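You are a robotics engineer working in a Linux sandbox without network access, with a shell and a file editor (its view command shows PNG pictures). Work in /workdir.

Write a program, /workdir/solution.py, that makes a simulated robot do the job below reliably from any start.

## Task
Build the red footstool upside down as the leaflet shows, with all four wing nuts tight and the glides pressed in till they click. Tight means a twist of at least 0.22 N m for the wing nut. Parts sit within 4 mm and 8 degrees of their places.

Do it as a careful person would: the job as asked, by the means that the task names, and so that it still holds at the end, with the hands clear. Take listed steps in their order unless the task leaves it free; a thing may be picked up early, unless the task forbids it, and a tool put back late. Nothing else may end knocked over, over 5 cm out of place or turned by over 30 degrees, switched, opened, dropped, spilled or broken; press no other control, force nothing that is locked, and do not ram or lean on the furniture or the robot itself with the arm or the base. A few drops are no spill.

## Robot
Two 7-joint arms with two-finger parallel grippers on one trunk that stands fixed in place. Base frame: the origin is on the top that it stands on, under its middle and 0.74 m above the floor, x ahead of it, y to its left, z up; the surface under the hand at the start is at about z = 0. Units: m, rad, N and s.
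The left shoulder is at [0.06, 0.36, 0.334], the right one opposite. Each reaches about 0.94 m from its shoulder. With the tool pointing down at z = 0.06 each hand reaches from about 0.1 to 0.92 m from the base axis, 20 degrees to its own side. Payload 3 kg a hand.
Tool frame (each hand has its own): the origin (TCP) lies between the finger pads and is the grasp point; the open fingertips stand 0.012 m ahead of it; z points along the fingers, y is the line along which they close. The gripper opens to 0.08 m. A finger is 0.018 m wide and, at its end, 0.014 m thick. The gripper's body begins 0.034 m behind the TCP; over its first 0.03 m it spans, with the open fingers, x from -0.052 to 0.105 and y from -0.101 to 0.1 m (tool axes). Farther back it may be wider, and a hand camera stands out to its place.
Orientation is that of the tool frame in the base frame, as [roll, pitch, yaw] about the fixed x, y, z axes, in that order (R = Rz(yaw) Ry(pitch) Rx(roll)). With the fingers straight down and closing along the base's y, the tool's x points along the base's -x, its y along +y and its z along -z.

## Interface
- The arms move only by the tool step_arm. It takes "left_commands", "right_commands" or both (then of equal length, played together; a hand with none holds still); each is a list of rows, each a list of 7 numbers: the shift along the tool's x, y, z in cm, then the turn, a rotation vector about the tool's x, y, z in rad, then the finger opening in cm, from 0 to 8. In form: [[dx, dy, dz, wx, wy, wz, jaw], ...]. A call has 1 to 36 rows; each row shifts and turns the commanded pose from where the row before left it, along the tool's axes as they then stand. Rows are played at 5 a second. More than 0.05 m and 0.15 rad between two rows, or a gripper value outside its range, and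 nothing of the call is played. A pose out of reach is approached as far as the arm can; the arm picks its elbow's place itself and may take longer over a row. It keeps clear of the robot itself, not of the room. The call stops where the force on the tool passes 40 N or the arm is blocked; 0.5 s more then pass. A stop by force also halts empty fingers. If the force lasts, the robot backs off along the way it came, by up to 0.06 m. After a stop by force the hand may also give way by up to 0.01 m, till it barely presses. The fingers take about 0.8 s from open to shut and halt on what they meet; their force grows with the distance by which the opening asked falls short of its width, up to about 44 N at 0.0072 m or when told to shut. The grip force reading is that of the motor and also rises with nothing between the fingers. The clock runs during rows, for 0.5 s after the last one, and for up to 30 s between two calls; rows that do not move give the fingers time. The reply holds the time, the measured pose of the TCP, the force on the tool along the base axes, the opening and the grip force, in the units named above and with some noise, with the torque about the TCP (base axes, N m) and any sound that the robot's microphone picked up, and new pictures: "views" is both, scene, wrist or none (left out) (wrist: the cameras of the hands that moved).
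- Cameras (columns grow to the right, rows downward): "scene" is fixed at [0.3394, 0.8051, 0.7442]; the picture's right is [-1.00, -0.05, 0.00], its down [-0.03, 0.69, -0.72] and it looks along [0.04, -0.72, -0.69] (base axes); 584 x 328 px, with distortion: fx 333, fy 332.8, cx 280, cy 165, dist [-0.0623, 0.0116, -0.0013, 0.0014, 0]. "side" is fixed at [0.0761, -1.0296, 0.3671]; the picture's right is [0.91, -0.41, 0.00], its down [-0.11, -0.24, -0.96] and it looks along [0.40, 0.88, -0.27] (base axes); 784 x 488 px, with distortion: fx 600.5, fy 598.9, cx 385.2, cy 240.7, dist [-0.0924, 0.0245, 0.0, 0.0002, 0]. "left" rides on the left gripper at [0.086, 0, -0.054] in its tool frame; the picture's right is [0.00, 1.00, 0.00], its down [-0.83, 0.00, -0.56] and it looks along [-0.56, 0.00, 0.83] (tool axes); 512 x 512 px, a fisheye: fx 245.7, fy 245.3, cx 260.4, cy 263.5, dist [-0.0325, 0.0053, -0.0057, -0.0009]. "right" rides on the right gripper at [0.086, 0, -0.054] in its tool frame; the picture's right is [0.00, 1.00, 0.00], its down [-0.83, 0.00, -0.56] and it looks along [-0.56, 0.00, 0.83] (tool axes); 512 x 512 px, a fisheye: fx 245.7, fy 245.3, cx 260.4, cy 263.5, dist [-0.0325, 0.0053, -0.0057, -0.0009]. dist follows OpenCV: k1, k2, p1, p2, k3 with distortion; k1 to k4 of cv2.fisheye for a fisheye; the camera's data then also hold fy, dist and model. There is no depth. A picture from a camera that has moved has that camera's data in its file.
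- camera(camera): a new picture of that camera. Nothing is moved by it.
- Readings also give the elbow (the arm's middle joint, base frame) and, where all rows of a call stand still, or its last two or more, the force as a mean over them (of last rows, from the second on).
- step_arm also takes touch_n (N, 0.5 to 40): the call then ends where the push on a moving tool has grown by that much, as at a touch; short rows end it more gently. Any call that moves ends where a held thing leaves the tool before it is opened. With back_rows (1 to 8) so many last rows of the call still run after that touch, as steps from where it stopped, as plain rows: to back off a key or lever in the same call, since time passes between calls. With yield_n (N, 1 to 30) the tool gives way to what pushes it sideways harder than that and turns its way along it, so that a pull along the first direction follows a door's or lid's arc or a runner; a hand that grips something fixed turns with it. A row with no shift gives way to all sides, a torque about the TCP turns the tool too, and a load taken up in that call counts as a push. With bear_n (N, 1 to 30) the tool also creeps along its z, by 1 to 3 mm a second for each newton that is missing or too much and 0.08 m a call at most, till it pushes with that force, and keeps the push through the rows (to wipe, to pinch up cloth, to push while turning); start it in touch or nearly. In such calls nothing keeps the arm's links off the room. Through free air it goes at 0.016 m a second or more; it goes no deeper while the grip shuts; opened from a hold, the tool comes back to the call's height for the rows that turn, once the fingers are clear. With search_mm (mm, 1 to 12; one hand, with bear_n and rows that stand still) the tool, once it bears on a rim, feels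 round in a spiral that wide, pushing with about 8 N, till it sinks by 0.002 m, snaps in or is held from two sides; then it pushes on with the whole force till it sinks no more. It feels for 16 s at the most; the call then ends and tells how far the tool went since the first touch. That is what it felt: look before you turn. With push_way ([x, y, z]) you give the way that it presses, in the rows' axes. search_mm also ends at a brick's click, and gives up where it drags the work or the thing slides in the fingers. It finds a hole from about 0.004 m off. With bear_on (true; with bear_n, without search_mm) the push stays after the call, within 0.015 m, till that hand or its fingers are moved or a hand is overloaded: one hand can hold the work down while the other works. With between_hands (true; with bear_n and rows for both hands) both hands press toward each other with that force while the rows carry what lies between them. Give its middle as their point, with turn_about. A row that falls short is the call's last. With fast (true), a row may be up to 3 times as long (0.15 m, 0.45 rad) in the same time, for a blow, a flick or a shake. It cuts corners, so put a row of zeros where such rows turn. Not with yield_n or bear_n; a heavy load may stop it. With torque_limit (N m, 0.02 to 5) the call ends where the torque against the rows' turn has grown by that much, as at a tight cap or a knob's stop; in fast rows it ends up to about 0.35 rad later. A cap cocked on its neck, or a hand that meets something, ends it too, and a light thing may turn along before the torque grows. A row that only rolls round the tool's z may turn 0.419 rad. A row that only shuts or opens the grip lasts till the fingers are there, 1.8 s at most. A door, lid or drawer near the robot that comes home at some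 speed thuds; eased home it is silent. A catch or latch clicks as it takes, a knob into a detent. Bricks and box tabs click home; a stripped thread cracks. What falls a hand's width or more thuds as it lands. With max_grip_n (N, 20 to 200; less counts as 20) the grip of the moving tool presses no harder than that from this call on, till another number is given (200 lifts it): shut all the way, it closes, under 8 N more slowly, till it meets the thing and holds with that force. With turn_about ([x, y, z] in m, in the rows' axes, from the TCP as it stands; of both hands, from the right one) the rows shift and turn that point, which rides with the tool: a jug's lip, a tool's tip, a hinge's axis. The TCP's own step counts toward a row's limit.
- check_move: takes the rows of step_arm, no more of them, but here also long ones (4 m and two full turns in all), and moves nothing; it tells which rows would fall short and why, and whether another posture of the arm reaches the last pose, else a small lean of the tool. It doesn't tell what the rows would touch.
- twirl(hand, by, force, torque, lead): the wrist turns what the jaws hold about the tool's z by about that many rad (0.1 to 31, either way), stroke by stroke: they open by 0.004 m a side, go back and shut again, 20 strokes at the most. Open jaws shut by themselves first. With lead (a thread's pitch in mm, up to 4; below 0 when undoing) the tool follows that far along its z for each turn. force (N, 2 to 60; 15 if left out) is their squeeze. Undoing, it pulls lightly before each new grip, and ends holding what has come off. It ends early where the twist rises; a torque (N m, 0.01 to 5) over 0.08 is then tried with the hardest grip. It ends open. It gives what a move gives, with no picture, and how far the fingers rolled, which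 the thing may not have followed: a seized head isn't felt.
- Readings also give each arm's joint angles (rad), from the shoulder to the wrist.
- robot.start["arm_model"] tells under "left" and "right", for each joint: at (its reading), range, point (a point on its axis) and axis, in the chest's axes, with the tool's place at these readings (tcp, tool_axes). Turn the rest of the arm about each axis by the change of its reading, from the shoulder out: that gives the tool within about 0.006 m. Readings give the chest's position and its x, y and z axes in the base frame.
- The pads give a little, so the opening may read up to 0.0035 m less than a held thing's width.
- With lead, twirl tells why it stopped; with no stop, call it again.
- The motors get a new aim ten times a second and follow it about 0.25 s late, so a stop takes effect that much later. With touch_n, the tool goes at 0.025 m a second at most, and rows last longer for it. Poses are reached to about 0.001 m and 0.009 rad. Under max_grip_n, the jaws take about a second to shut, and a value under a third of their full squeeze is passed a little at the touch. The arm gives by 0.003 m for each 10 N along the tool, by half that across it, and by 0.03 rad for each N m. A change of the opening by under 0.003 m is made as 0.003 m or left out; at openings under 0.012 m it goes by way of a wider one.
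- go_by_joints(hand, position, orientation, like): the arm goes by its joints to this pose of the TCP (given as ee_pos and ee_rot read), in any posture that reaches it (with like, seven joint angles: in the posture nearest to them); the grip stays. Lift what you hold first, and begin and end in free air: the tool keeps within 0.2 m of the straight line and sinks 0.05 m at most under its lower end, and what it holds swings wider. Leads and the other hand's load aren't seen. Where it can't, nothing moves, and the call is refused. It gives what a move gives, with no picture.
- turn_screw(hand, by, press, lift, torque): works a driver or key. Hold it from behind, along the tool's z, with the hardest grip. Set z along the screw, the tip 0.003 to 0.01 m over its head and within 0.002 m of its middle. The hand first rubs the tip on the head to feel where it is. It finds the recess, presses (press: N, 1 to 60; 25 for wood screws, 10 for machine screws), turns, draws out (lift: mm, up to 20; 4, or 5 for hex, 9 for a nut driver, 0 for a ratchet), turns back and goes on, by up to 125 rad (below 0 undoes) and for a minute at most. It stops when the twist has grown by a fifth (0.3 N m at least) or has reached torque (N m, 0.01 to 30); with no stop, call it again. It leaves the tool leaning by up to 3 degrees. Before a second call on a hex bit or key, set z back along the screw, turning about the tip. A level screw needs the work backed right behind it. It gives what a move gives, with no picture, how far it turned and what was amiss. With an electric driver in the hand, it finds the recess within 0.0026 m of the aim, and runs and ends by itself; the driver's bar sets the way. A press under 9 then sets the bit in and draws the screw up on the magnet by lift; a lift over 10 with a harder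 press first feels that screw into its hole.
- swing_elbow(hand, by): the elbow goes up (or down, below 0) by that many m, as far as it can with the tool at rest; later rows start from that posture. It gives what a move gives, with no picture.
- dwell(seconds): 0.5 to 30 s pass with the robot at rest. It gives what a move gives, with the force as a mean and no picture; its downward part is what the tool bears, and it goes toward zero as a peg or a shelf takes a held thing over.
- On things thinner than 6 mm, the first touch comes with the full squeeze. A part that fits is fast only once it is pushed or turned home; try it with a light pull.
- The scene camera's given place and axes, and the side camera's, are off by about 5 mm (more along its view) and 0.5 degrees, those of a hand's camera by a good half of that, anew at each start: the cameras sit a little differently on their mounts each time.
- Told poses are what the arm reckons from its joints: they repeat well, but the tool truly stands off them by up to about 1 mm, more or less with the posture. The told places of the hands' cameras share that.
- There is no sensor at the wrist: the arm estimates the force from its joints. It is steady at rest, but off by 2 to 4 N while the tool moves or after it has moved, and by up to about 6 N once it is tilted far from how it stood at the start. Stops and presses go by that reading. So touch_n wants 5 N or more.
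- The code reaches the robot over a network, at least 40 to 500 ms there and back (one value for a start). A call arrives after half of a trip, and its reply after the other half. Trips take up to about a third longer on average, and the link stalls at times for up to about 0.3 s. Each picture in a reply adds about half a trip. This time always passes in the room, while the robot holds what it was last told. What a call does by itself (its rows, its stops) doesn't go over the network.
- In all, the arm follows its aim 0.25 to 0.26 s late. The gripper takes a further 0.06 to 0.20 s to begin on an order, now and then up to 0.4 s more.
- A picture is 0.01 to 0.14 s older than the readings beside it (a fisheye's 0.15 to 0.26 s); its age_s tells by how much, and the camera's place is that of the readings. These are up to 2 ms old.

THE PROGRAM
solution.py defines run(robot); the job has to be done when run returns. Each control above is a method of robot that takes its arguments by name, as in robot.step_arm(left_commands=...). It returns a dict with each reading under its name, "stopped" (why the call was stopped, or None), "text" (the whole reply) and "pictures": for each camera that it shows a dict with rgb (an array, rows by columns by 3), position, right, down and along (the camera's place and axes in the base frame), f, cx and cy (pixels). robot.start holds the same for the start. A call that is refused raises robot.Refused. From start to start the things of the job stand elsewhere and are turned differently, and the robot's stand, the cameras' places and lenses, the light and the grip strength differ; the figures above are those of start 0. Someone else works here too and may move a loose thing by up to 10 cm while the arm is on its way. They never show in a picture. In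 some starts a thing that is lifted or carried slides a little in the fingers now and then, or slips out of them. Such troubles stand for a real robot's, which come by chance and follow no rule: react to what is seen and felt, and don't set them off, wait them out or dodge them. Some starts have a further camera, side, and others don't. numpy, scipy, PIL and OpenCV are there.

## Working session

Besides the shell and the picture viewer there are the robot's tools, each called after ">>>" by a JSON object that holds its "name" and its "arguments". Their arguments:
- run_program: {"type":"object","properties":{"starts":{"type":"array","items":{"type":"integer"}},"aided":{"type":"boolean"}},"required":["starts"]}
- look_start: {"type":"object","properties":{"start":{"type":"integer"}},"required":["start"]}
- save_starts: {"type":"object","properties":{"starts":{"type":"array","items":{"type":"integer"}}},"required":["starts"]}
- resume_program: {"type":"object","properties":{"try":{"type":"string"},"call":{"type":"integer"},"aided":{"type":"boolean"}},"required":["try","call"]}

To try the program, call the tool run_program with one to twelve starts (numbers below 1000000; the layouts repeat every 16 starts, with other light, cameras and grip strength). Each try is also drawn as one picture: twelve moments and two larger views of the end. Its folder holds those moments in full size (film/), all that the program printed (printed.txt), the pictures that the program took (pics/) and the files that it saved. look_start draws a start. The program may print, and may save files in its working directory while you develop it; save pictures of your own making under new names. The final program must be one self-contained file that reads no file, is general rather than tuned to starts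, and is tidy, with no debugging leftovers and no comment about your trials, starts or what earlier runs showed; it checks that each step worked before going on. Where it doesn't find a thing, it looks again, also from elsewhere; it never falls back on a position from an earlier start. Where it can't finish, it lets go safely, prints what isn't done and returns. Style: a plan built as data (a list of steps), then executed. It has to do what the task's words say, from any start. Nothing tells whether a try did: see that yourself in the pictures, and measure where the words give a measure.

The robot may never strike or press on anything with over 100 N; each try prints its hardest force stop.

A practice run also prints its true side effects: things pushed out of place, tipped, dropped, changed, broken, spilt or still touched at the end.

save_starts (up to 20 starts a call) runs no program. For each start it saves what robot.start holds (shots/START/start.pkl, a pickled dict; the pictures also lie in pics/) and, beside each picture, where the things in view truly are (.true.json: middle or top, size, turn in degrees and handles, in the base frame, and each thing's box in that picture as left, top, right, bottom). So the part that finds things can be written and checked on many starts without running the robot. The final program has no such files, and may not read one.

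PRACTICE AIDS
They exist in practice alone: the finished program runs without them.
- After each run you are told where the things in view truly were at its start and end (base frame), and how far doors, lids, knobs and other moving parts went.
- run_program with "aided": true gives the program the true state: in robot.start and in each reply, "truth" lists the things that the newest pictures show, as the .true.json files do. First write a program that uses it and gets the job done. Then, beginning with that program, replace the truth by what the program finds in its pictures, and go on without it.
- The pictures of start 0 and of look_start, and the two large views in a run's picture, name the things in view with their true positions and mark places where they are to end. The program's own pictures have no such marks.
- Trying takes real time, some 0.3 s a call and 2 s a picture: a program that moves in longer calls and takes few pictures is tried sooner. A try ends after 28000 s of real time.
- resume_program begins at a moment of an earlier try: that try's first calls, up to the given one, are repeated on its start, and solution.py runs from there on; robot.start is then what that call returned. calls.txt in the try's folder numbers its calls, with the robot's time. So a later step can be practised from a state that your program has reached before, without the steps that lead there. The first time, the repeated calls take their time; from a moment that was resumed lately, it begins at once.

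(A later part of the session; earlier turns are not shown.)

View /workdir/runs/037_start76/film.png

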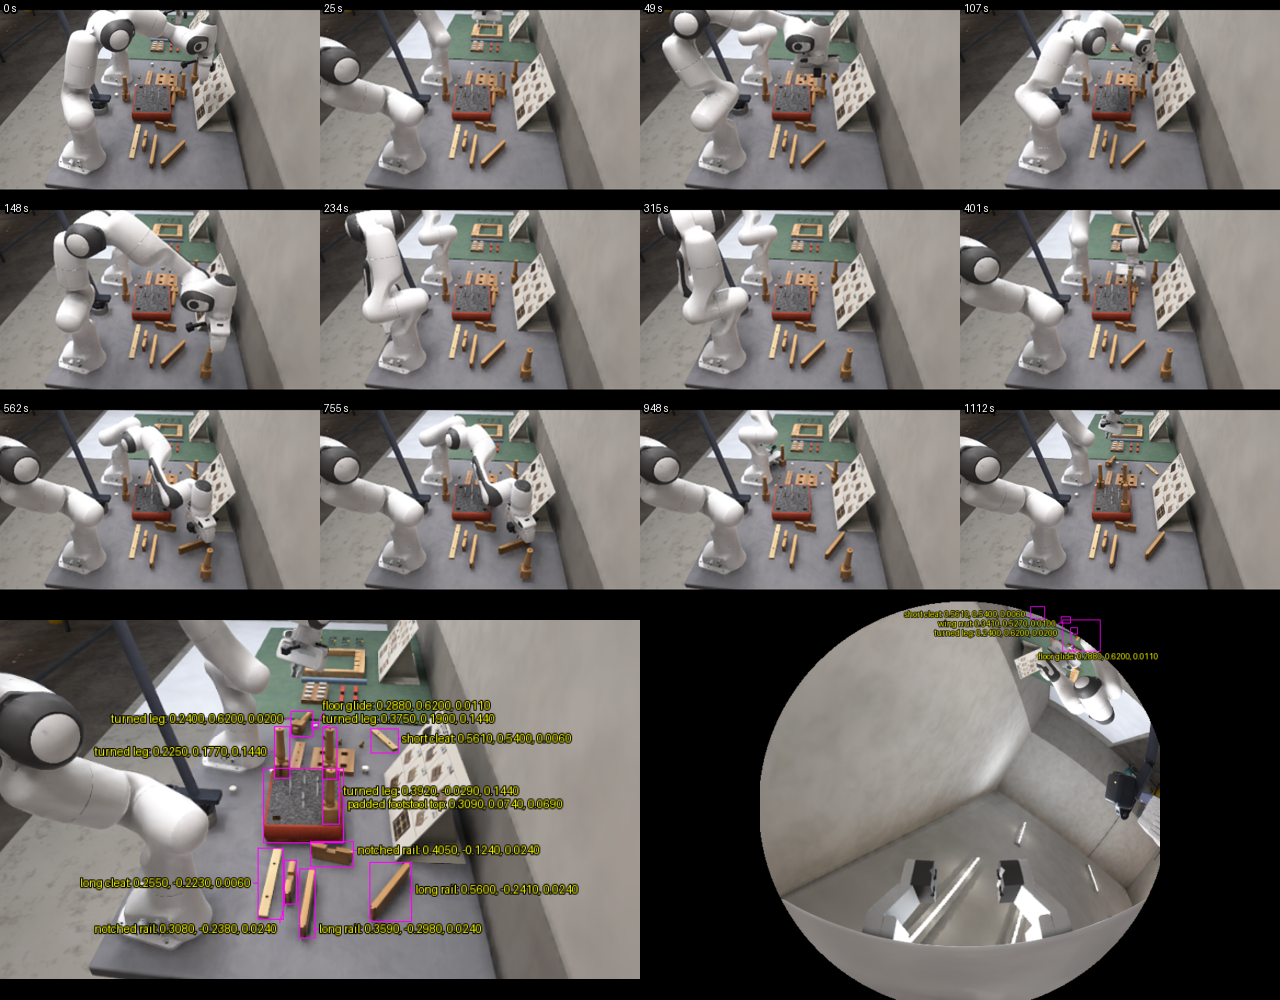

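```bash
cd /workdir; cat dev/lg.sh; sed -n '274,296p;331,346p' runs/037_start76/log.txt | cut -c1-260; echo; sed -n '659,681p' runs/037_start76/log.txt | cut -c1-260
```

```text
#!/bin/bash
# compact log: lg.sh RUN [from_call [to_call]]   (env V=1 keeps force/torque and look rows)
python3 - "$@" <<'PY'
import sys,re,glob,os
f=glob.glob(f'/workdir/runs/{sys.argv[1]}*/log.txt')[0]; a=int(sys.argv[2]) if len(sys.argv)>2 else 0; b=int(sys.argv[3]) if len(sys.argv)>3 else 1e9
call=0; V=os.environ.get('V')
for l in open(f):
    m=re.match(r'#(\d+)',l); call=int(m[1]) if m else call
    if not a<=call<=b: continue
    l=re.sub(r'step_ar (right|left_)=','',l.rstrip()); l=re.sub(r' +',' ',l).replace('[ ','[').replace(' ]',']').replace('views=wrist','V').replace('go_by_j','J')
    l=re.sub(r'stopped in row (\d+) \((right|left) hand\):',r'row\1',l); l=re.sub(r'(\d)\.(?=[ \]])',r'\1',l)
    if l.startswith((' refit',' held',' nut',' found')): l=re.sub(r'(\.\d)\d(?=[ \]])',lambda m:m[1],l.split(' at ')[1]).join([l.split(' at ')[0].replace('score ','')+' ',''])
    if not V:
        l=re.sub(r' M \[.*?\]','',l); l=re.sub(r' g[\d.]+','',l)
        if ' V ' in l: l=l.split(' ')[0]+' V'
        f3=re.search(r' F \[(.*?)\]',l)
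        if f3 and max(abs(float(x)) for x in f3[1].split())<5: l=l.replace(f3[0],'')
    print(l[:230])
PY
-- rake short cleat: l11.0 x0 z14 p-10 w24 d4 from [561. 541.   0.] SPOT tilt90 to [170. 354.  83.] (6.3s) [ 17.65 143.92   0.  ] result [196.97 527.28   0.  ]
#148 t477.0 l go_by_j  p [ 455.7 -306.7  102.5] F [0.3 0.  1. ] M [ 0.24 -0.13  0.21] w32.0 g0.2  
#149 t478.1 l step_ar left_=2 views=wrist p [ 455.8 -306.6  102.4] F [ 0.3 -0.1  1.1] M [ 0.25 -0.13  0.21] w32.0 g0.0  
  refit long rail score 0.84 at [ 456.46 -305.98    0.08] yaw -124.4 tilt 0.0 moved [-1.12 -0.09  0.  ] [ 0.    0.   -0.15]
#150 t480.8 l step_ar left_=9 touch=10.000000495893016 p [ 456.6 -305.6   60. ] F [-0.2 -0.7  0.6] M [ 0.27 -0.09  0.15] w32.0 g0.1  
#151 t481.9 l step_ar left_=2 views=wrist p [ 456.6 -305.6   60.3] F [-0.2 -0.7  0.7] M [ 0.27 -0.09  0.16] w32.0 g0.1  
  refit long rail score 0.95 at [ 456.64 -306.1     0.08] yaw -124.3 tilt 0.0 moved [-0.    0.22  0.  ] [-0.    0.    0.07]
#152 t484.1 l step_ar left_=6 touch=10.000000531489238 p [ 456.4 -305.5   30. ] F [ 0.8 -0.5  0.9] M [0.4  0.04 0.18] w32.0 g0.1  
#153 t485.4 l step_ar left_=1 p [ 456.4 -305.5   30.1] F [ 0.6 -0.3  1.2] M [0.4  0.03 0.18] w15.8 g35.4  
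#154 t487.1 l step_ar left_=5 p [ 456.2 -305.6  103. ] F [-1.1 -0.5 -1.8] M [ 0.18 -0.29 -0.12] w15.8 g35.0  
#155 t488.3 l step_ar left_=2 views=wrist p [ 456.2 -305.7  102.7] F [-1.1 -0.3 -1.7] M [ 0.15 -0.28 -0.13] w15.8 g36.1  
  held long rail score 0.87 at [ 455.8  -306.53   72.89] yaw -124.4 tilt 0.4 moved [-0.88  0.29 -0.2 ] [ 0.34 -0.3   0.17]
#156 t492.9 l go_by_j  p [375.4 219.  227.3] F [-2.1 -1.1 -0.4] M [ 0.15 -0.41 -0.24] w15.8 g34.8  
#157 t494.5 l go_by_j  p [182.4 357.9 163.1] F [ 0.5  3.2 -0.8] M [ 0.29 -0.5  -0.43] w15.8 g35.2  
#158 t495.7 l step_ar left_=2 views=wrist p [182.4 357.7 163.1] F [ 0.4  3.1 -0.8] M [ 0.28 -0.49 -0.43] w15.8 g35.6  
  held long rail score 0.83 at [153.03 361.7  161.39] yaw 18.9 tilt 89.4 moved [-0.59  0.48 -0.15] [ 0.57 -0.07 -0.3 ]
#159 t496.7 l step_ar left_=1 p [181.3 357.4 164. ] F [-1.9  5.7 -3.5] M [ 0.27 -0.38 -0.38] w15.8 g34.8  
#160 t497.6 l step_ar left_=1 p [181.2 356.4 164.9] F [-2.1  8.7 -5.9] M [ 0.31 -0.41 -0.25] w15.8 g35.3  
#161 t499.0 l step_ar left_=14 touch=17.045334589433494 p [182.6 363.6 161.3] F [ 3.5 22.8 -4. ] M [ 0.66 -0.48 -0.9 ] w16.0 g35.0 stopped in row 3 (left hand): TOUCH 
!! TROUBLE the left hand met something < _loosen loosen rake feel reach
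#162 t500.1 l step_ar left_=2 views=wrist p [182.6 363.4 161.4] F [ 3.4 22.3 -3.6] M [ 0.63 -0.47 -0.87] w16.0 g35.6  
  held long rail score 0.84 at [153.92 368.64 159.95] yaw 88.5 tilt 90.4 moved [-0.28 -0.21 -0.53] [-0.24 -0.15 -1.45]
-- review [182.6 363.6 161.3]
#182 t570.4 l step_ar left_=6 touch=10.00000000723509 p [ 560.7 -239.4   30.2] F [-0.4 -1.4  1. ] M [ 0.2  -0.24 -0.05] w31.8 g0.1  
#183 t571.8 l step_ar left_=1 p [ 560.7 -239.4   30.4] F [-0.7 -1.4  1.3] M [ 0.19 -0.33  0.01] w15.8 g35.2  
#184 t573.5 l step_ar left_=5 p [ 559.9 -239.4  102.4] F [-0.4 -0.8 -1.9] M [ 0.04 -0.23 -0.02] w15.8 g35.0  
#185 t574.8 l step_ar left_=2 views=wrist p [ 560.1 -239.4  102.3] F [-0.5 -0.7 -1.7] M [ 0.04 -0.24 -0.01] w15.8 g34.9  
  held long rail score 0.86 at [ 559.13 -240.05   72.41] yaw -150.2 tilt 0.3 moved [-1.02  0.13 -0.11] [ 0.16 -0.21  0.02]
#186 t577.5 l go_by_j  p [ 562.4 -235.5  155.8] F [-0.8 -0.5 -0.6] M [ 0.21 -0.23  0.07] w15.8 g35.3  
#187 t580.6 l go_by_j  p [442.9 154.6 351.5] F [-2.1 -1.6 -0.4] M [ 0.13 -0.39 -0.17] w15.8 g35.0  
#188 t582.9 l go_by_j  p [182.1 357.7 163.5] F [1.7 4.6 0.7] M [ 0.16 -0.45 -0.58] w15.8 g35.9  
#189 t584.0 l step_ar left_=2 views=wrist p [182.  357.4 163.5] F [ 0.4  3.  -0.6] M [ 0.07 -0.26 -0.58] w15.8 g34.9  
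  held long rail score 0.76 at [153.21 361.37 161.47] yaw 53.7 tilt 89.7 moved [-0.91  0.59 -0.83] [ 0.69 -0.17  0.01]
#190 t585.1 l step_ar left_=1 p [181.2 356.7 164.3] F [ 1.1  6.  -5. ] M [ 0.26 -0.45 -0.6 ] w15.8 g35.2  
#191 t586.0 l step_ar left_=1 p [180.8 356.5 165.3] F [-0.3  6.6 -7.2] M [ 0.53 -0.4  -0.68] w15.8 g35.3  
#192 t587.2 l step_ar left_=14 touch=17.04649771122592 p [181.2 359.7 163.7] F [ 0.5  8.1 -4.8] M [ 0.06 -0.39 -0.27] w15.8 g35.0 stopped in row 2 (left hand): TOUCH 
!! TROUBLE the left hand met something < _loosen loosen rake feel reach
#193 t588.3 l step_ar left_=2 views=wrist p [181.1 359.8 163.7] F [ 0.5  8.3 -4.5] M [ 0.06 -0.38 -0.27] w15.8 g34.8  
  held long rail score 0.81 at [152.41 364.77 161.59] yaw 76.5 tilt 89.8 moved [-0.16  0.29  0.04] [ 0.35 -0.24 -0.6 ]

-- choose leg: l2.6 x0 z152 p30 w24 from [179. 541.   0.] to [244. -42.  55.] (0.3s)
#394 t1085.8 l step_ar left_=1 p [  61.9  357.2 1063.7] F [ 3.4 -1.3 -0.2] M [ 0.   -0.23 -0.23] w40.5 g0.1  
#395 t1088.2 r go_by_j  p [312.7  91.7 803.9] F [-0.2 -1.1 -2.6] M [ 0.35 -0.13 -0.02] w32.5 g0.1  
#396 t1091.3 r go_by_j  p [  62.5 -355.3 1063.8] F [ 2.8 -2.3 -4.7] M [ 0.59 -0.24  0.27] w32.5 g0.1  
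#397 t1094.1 l go_by_j  p [419.5 346.8 703.9] F [ 0.7 -1.6  0.3] M [0.29 0.05 0.06] w40.5 g0.0  
#398 t1096.7 l go_by_j  p [178.3 539.9 232.8] F [ 0.6 -0.2  0.2] M [ 0.3   0.01 -0.15] w40.5 g0.0  
#399 t1098.0 l step_ar left_=2 views=wrist p [178.7 540.1 233.1] F [ 0.5 -0.4  0.3] M [ 0.31  0.   -0.14] w40.5 g0.0  
  refit leg score 0.77 at [180.39 542.06   0.  ] yaw 59.9 tilt 0.0 moved [ 1.91 -0.44  0.  ] [-0.    0.   -0.13]
  slots sure 0.50 turned 0 bias 0.5 at [180.39 542.07  89.  ]
#400 t1101.2 l step_ar left_=11 touch=10.93798768684956 p [180.3 542.6 181.9] F [-0.6 -0.3  1.3] M [ 0.28 -0.33 -0.03] w40.5 g0.1  
#401 t1102.3 l step_ar left_=2 views=wrist p [180.4 542.7 182.1] F [-0.6 -0.5  1.4] M [ 0.29 -0.34 -0.03] w40.5 g0.1  
  refit leg score 0.72 at [180.38 541.82   0.01] yaw 60.0 tilt 0.0 moved [-0.2  -0.1   0.01] [-0.    0.01  0.18]
  slots sure 0.50 turned 0 bias 0.5 at [180.38 541.84  89.01]
#402 t1104.4 l step_ar left_=6 touch=10.938387658703295 p [180.3 542.7 152.2] F [-1.5 -1.2  0.7] M [ 0.27 -0.34 -0.04] w40.5 g0.0  
#403 t1105.7 l step_ar left_=1 p [180.3 542.7 152.3] F [-1.5 -1.   0.9] M [ 0.28 -0.33 -0.04] w23.5 g34.6  
#404 t1107.7 l step_ar left_=6 p [180.7 542.2 233.1] F [-0.8 -0.4 -2.9] M [ 0.02 -0.13  0.08] w23.5 g35.4  
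#405 t1108.8 l step_ar left_=2 views=wrist p [180.6 542.2 232.9] F [-0.7 -0.3 -2.7] M [-0.01 -0.17  0.07] w23.5 g34.9  
  held leg score 0.68 at [180.34 540.94  81.5 ] yaw 59.6 tilt 0.4 moved [ 1.38 -0.01  0.1 ] [0.34 0.33 0.53]
  OTHER POSTURE [-0.94 -0.55  0.09  2.76  0.09  1.43  0.08] [-0.12 -0.43  0.22  2.28  0.34  1.7   0.53]
#406 t1111.8 l go_by_j  p [227.6 532.2 257.5] F [-0.9  0.1 -1.5] M [-0.07 -0.03 -0.01] w0.0 g23.7 stopped (left hand): the held thing left the tool 
!! TROUBLE the leg slipped out of the fingers < travel follow_path <genexpr> swing check_hold
-- review [227.6 532.2 257.5]
== saved failed at call 407, cpu 385 t1112 mem 636
```

```bash
cd /workdir; sed -n '300,356p' runs/037_start67/log.txt | cut -c1-240
```

```text
-- choose leg: l3.4 x0 z100 p-80 w27 from [460.  84.  27.] to [416.  48.  55.] (0.4s)
#162 t502.0 l step_ar left_=1 p [  68.6 -171.3  239.6] F [ 1.5  1.7 -1.8] M [-0.23  0.23  0.  ] w43.0 g0.1  
#163 t504.7 l go_by_j  p [398.3 -99.9 189.1] F [-0.2  1.5 -2. ] M [-0.38 -0.04  0.13] w43.0 g0.1  
#164 t506.6 l go_by_j  p [541.4  26.6 103. ] F [ 0.5  0.5 -0.7] M [-0.26  0.08  0.02] w43.0 g0.1  
#165 t507.7 l step_ar left_=2 views=wrist p [541.3  26.5 102.8] F [-0.1  0.6 -0.4] M [-0.24  0.   -0.02] w43.0 g0.0  
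  refit leg score 0.69 at [460.89  83.03  27.61] yaw -125.3 tilt 94.4 moved [-0.04 -0.75  1.26] [-0.13  0.09  0.09]
  slots sure 0.50 turned 0 bias 0.5 at [533.33  31.78  20.73]
#166 t510.8 l step_ar left_=11 touch=10.221158646806892 p [541.7  25.4  50.6] F [-0.3  2.   0.1] M [-0.25 -0.04  0.19] w43.0 g0.1  
#167 t512.0 l step_ar left_=2 views=wrist p [541.7  25.4  50.4] F [-0.4  2.2  0.1] M [-0.25 -0.01  0.19] w43.0 g0.1  
  refit leg score 0.69 at [461.04  82.84  26.5 ] yaw -125.3 tilt 93.3 moved [ 0.05 -0.63  0.29] [ 1.11 -0.    0.18]
  slots sure 0.50 turned 0 bias 0.5 at [533.58  31.54  21.33]
#168 t514.1 l step_ar left_=6 touch=10.188626341354386 p [542.5  25.5  21. ] F [1.7 1.8 0.3] M [-0.28  0.19  0.03] w43.0 g0.1  
#169 t515.4 l step_ar left_=1 p [542.2  25.4  20.8] F [1.6 1.5 0.1] M [-0.27  0.21  0.05] w26.5 g29.8  
#170 t517.3 l step_ar left_=6 p [542.1  25.2 103.2] F [ 1.5  0.6 -3.6] M [-0.26 -0.01  0.09] w26.5 g30.2  
#171 t518.4 l step_ar left_=2 views=wrist p [542.3  25.  103.4] F [ 2.2  0.7 -3.4] M [-0.27  0.16 -0.01] w26.5 g30.1  
  held leg score 0.55 at [461.54  83.27 108.23] yaw -125.8 tilt 92.7 moved [-0.29  0.17 -0.08] [-0.04 -0.6   0.48]
#172 t524.1 l go_by_j  p [416.5  48.2 262.9] F [ 1.1 -0.5 -3.1] M [-0.72  0.22 -0.02] w26.5 g30.1  
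#173 t525.2 l step_ar left_=2 views=wrist p [416.5  48.2 262.7] F [ 1.  -0.5 -3.1] M [-0.74  0.21 -0.01] w26.5 g30.3  
  held leg score 0.50 at [418.24  45.25 160.45] yaw 179.4 tilt 1.8 moved [2.47 0.41 0.94] [ 0.14 -1.2   0.39]
  SLID [2.47 0.41 0.94] [ 0.14 -1.2   0.39] score 0.60
  top True at [341.85 -62.89   0.12] moved [ 1.76 -1.35  0.08] -0.2
#174 t526.8 l step_ar left_=1 p [418.1  46.7 265.6] F [ 1.3  0.2 -3.1] M [-0.73  0.08 -0.05] w26.5 g29.5  
#175 t531.1 l step_ar left_=18 touch=15.56719658171465 p [418.5  46.7 178.6] F [ 1.4 -0.9 -2.6] M [-0.49  0.16 -0.02] w26.5 g30.3  
#176 t532.2 l step_ar left_=2 views=wrist p [418.5  46.6 178.8] F [ 1.3 -0.8 -2.6] M [-0.5   0.12  0.  ] w26.5 g29.6  
  held leg score 0.53 at [418.27  46.2   76.79] yaw 179.4 tilt 0.4 moved [-0.4   0.09  0.42] [ 0.12 -0.11 -0.25]
  top False at [341.85 -62.89   0.  ] moved [-0.14  0.01 -0.12] -0.0
!! TROUBLE the stool is not where it was < action set_in insert sight see_base
#177 t534.9 l step_ar left_=6 p [418.5  46.1 263.5] F [ 1.5 -2.  -3.1] M [-0.63  0.21 -0.15] w26.5 g30.1  
#178 t536.0 l step_ar left_=2 views=wrist p [418.4  45.9 263.3] F [ 1.6 -1.9 -3.1] M [-0.65  0.22 -0.12] w26.5 g30.4  
  held leg score 0.59 at [418.26  45.69 161.25] yaw 179.3 tilt 0.5 moved [0.02 0.09 0.09] [0.07 0.18 0.01]
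-- review [418.5  46.6 178.8]
#179 t540.0 l go_by_j  p [385.7  54.8 207.7] F [ 2.3  0.8 -1.8] M [-0.4   0.42  0.04] w26.5 g30.2  
#180 t543.1 l go_by_j  p [445.8  31.1 239.7] F [ 1.   2.2 -3.7] M [-0.41  0.1   0.14] w26.5 g29.7  
#181 t544.2 l step_ar left_=2 views=wrist p [445.6  31.1 239.6] F [ 1.   2.2 -3.7] M [-0.41  0.11  0.18] w26.5 g30.0  
#182 t547.6 l go_by_j  p [434.3  74.  239.7] F [ 1.2  2.5 -3.1] M [-0.42  0.06 -0.01] w26.5 g29.6  
#183 t548.7 l step_ar left_=2 views=wrist p [434.2  73.9 239.8] F [ 0.9  2.7 -3.2] M [-0.47  0.04 -0.06] w26.5 g30.3  
#184 t552.0 l go_by_j  p [391.3  62.4 239.7] F [ 0.5  1.9 -2.8] M [-0.33 -0.08  0.1 ] w26.5 g30.1  
#185 t553.1 l step_ar left_=2 views=wrist p [391.3  62.4 239.7] F [ 0.5  1.8 -2.8] M [-0.35 -0.04  0.12] w26.5 g30.4  
  top True at [341.48 -62.47   0.23] moved [-0.36  0.36  0.23] 0.0
  refit holder plate score 0.95 at [428.95 209.61  -0.13] yaw -0.1 tilt 0.0 moved [ 0.29 -0.45  0.03] [ 0.01  0.   -0.02]
  hints []
-- choose leg: l2.2 x1 z102 p-78 w28 held to [418.  47.  55.] (0.2s)
#186 go_by_joints REFUSED it found no way there; nothing moved [ 0.94 -0.17 -0.21  2.52 -0.05  0.79  0.24] [ 0.81 -0.09 -0.43  2.65  1.76  1.16 -2.56]
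#187 t562.3 l step_ar left_=36 p [355.5  53.4 225.1] F [ 0.8  1.4 -3.5] M [-0.58  0.26  0.04] w26.5 g30.5  
#188 t567.2 l step_ar left_=21 p [417.9  47.  262.8] F [-0.6 -1.5 -2.1] M [-0.75  0.37  0.1 ] w26.5 g30.4  
#189 t568.4 l step_ar left_=2 views=wrist p [417.8  46.9 262.8] F [-0.5 -1.6 -1.9] M [-0.71  0.35  0.1 ] w26.5 g30.0  
  held leg score 0.60 at [418.13  46.1  160.77] yaw 179.3 tilt 0.2 moved [-0.03 -0.06  0.08] [-0.07 -0.09 -0.11]
  top True at [341.65 -62.93   0.14] moved [ 0.27 -0.39 -0.08] -0.0
#190 t569.9 l step_ar left_=1 p [417.8  46.9 262.8] F [-0.6 -1.6 -2. ] M [-0.7   0.33  0.11] w26.5 g30.1  
#191 t574.0 l step_ar left_=17 touch=15.56615583157301 p [417.3  47.2 177.4] F [ 1.1 -1.4 -2.5] M [-0.53  0.17  0.05] w26.5 g30.1  
#192 t575.1 l step_ar left_=2 views=wrist p [417.3  47.2 177.6] F [ 1.  -1.5 -2.5] M [-0.51  0.19  0.06] w26.5 g29.7  
  held leg score 0.47 at [418.91  45.65  74.78] yaw 179.0 tilt 0.8 moved [0.79 0.22 0.14] [ 0.16 -0.56  0.71]
  top False at [341.65 -62.93   0.  ] moved [-0.11 -0.01 -0.14] 0.0
!! TROUBLE the stool is not where it was < action set_in insert sight see_base
#193 t577.7 l step_ar left_=6 p [417.   47.6 262.7] F [ 1.4 -1.1 -2.7] M [-0.6   0.14  0.13] w26.5 g30.0  
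#194 t578.9 l step_ar left_=2 views=wrist p [417.1  47.8 262.4] F [ 1.4 -1.1 -2.7] M [-0.61  0.12  0.12] w26.5 g30.6  
  held leg score 0.51 at [418.72  46.17 159.68] yaw 179.0 tilt 0.8 moved [-0.07  0.19 -0.14] [ 0.1  -0.06 -0.07]
```

```bash
cd /workdir/dev; OMP_NUM_THREADS=1 python3 vv.py 037_start67 1 1 173 176 192; cp ../pics/tmp.png ../pics/tmp1.png; OMP_NUM_THREADS=1 python3 vv.py 037_start76 1 1 158 162 193; cd ..; ls runs/037_start76/film; cat src/10_kin.py | sed -n 1,100p
```

```text
00_0s.png
01_25s.png
02_49s.png
03_107s.png
04_148s.png
05_234s.png
06_315s.png
07_401s.png
08_562s.png
09_755s.png
10_948s.png
11_1112s.png


# ---------------------------------------------------------------- the arms' kinematics

UPPER, FORE, KINK, WRIST, FLANGE = 0.316, 0.384, 0.0825, 0.088, 0.207
LINKS = [pose((a, 0, 0), X * alpha * np.pi / 2) @ pose((0, 0, d)) for a, d, alpha in
         [(0, 0, 0), (0, 0, -1), (0, UPPER, 1), (KINK, 0, 1), (-KINK, FORE, -1), (0, 0, 1), (WRIST, 0, 1)]]
TURN_LIMITS = np.array([2.6, 9, 2.1, 9, 9, 9, 9])  # they keep the arm from reaching backwards and from rolling over
ARM_BALLS = [  # link, centre in its frame, radius
    (0, (0, -0.07, 0), 0.06), (0, (0, -0.05, -0.06), 0.062), (0, (0, -0.015, -0.125), 0.064), (0, (0, 0, -0.07), 0.06),
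    (1, (0, 0, 0.07), 0.06), (1, (0, 0, 0), 0.06),
    (1, (0, -0.07, 0.02), 0.06), (1, (0, -0.13, 0), 0.06), (1, (0, -0.19, 0), 0.06), (2, (0, 0, -0.07), 0.06),
    (2, (0.04, 0.03, -0.03), 0.06), (2, (0.0825, 0.055, 0), 0.057), (3, (0, 0, 0), 0.057), (3, (0, 0, 0.055), 0.057),
    (3, (-0.05, 0.04, 0.03), 0.06), (3, (-0.0825, 0.09, 0), 0.06), (4, (0, 0, -0.23), 0.058),
    (4, (0, 0.04, -0.18), 0.05), (4, (0, 0.075, -0.13), 0.04), (4, (0, 0.085, -0.07), 0.04),
    (4, (0, 0.08, 0), 0.052), (4, (0, 0.03, 0), 0.052), (5, (0, 0, 0.005), 0.05), (5, (0.045, 0, 0), 0.05),
    (5, (0.088, 0.035, 0), 0.048), (5, (0.088, -0.015, 0), 0.048), (6, (0, 0, 0.07), 0.047),
    (6, (0.045, 0.045, 0.082), 0.028)]
BALL_LINK, BALL_CENTRE, BALL_RADIUS = (np.array(column) for column in zip(*ARM_BALLS))


def spin(angles):
    """Poses turned about z by these angles."""
    T = np.zeros(np.shape(angles) + (4, 4))
    T[..., 0, 0] = T[..., 1, 1] = np.cos(angles)
    T[..., 1, 0] = np.sin(angles)
    T[..., 0, 1] = -T[..., 1, 0]
    T[..., 2, 2] = T[..., 3, 3] = 1
    return T


class Chain:
    """One arm's joints, in the angles that the robot reads."""

    def __init__(self, start, hand):
        model, side = start['arm_model'][hand], 1 if hand == 'right' else -1
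        self.low, self.high = np.array(model['range']).T.clip(-TURN_LIMITS, TURN_LIMITS)
        self.shoulder = np.array(start['chest position']) + model['point'][0]
        self.sign = np.array([side, 1, side, -1, side, -1, side])
        self.centres = BALL_CENTRE * np.where(BALL_LINK[:, None] % 2, (1, 1, side), (1, side, 1))  # the left arm mirrors the right
        self.zero = np.array([0, 0, 0, 0, 0, np.pi, side * np.pi / 4])
        self.tool = pose((0, 0, FLANGE), -Z * (np.pi + side * np.pi / 4))

    def frames(self, q):
        """The frames of the seven links and of the tool, for any array of postures."""
        turns, T, out = spin(q * self.sign + self.zero), pose(self.shoulder), []
        for k in range(7):
            T = T @ LINKS[k] @ turns[..., k, :, :]
            out.append(T)
        return np.stack(out + [T @ self.tool], -3)

    def balls(self, frames):
        links = frames[..., BALL_LINK, :, :]
        return np.einsum('...ij,...j->...i', links[..., :3, :3], self.centres) + links[..., :3, 3]

    def apart(self, a, b):
        """How far the links stand apart in two postures."""
        return norm(self.balls(self.frames(a)) - self.balls(self.frames(b)))[..., BALL_LINK > 1].max()

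    def slack(self, q):
        """How far postures stay inside the joints' ranges."""
        return np.minimum(q - self.low, self.high - q).min(-1)

    def postures(self, T, count=72):
        """The postures that reach a tool pose, sampled along the last joint."""
        q7 = np.linspace(self.low[6], self.high[6], count) * self.sign[6] + self.zero[6]
        sixth = T @ inv(self.tool) @ spin(-q7) @ inv(LINKS[6])
        v = np.einsum('nji,nj->ni', sixth[:, :3, :3], self.shoulder - sixth[:, :3, 3])
        a, b = np.hypot(UPPER, KINK), np.hypot(FORE, KINK)
        with np.errstate(invalid='ignore'):
            q4 = np.arccos((a * a + b * b - norm(v) ** 2) / (2 * a * b)) - np.arctan(KINK / UPPER) \
                - np.arctan(KINK / FORE) - np.pi
            u = inv(LINKS[2] @ LINKS[3] @ spin(q4) @ LINKS[4])[:, :3, 3]
            spread = np.arcsin(u[:, 2] / np.hypot(v[:, 0], v[:, 1]))
        out = []
        for q6 in (spread, np.pi - spread) - np.arctan2(v[:, 1], v[:, 0]):
            w = np.einsum('nij,nj->ni', (LINKS[5] @ spin(q6))[:, :3, :3], v)
            q5 = np.arctan2(u[:, 1], u[:, 0]) - np.arctan2(w[:, 1], w[:, 0])
            R = sixth @ inv(LINKS[3] @ spin(q4) @ LINKS[4] @ spin(q5) @ LINKS[5] @ spin(q6))
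            for s in (1, -1):
                out.append(np.stack([np.arctan2(s * R[:, 1, 2], s * R[:, 0, 2]), s * np.arccos(R[:, 2, 2].clip(-1, 1)),
                                     np.arctan2(s * R[:, 2, 1], -s * R[:, 2, 0]), q4, q5, q6, q7], 1))
        middle = (self.low + self.high) / 2
        q = middle + wrap((np.concatenate(out) - self.zero) * self.sign - middle)
        return q[self.slack(q) > 0]

    def follow(self, q, poses):
        """The postures through which the arm follows these tool poses, and by how much it misses them."""
        q, out, miss = np.array(q, float), [], 0
        for T in poses:
            for _ in range(3):
                F = self.frames(q)
                axes, tool = F[..., :7, :3, 2] * self.sign[:, None], F[..., 7, :, :]
                J = np.concatenate([np.cross(axes, tool[..., None, :3, 3] - F[..., :7, :3, 3]), axes * 0.3], -1)
                error = np.concatenate([T[:3, 3] - tool[..., :3, 3], rotvec(T @ inv(tool)) * 0.3], -1)
                step = J @ np.linalg.solve(np.swapaxes(J, -1, -2) @ J + 1e-5 * np.eye(6), error[..., None])
                q = q + step[..., 0].clip(-0.3, 0.3)
            out.append(q)
            miss = np.maximum(miss, norm(error))
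        return np.stack(out, -2), miss
```

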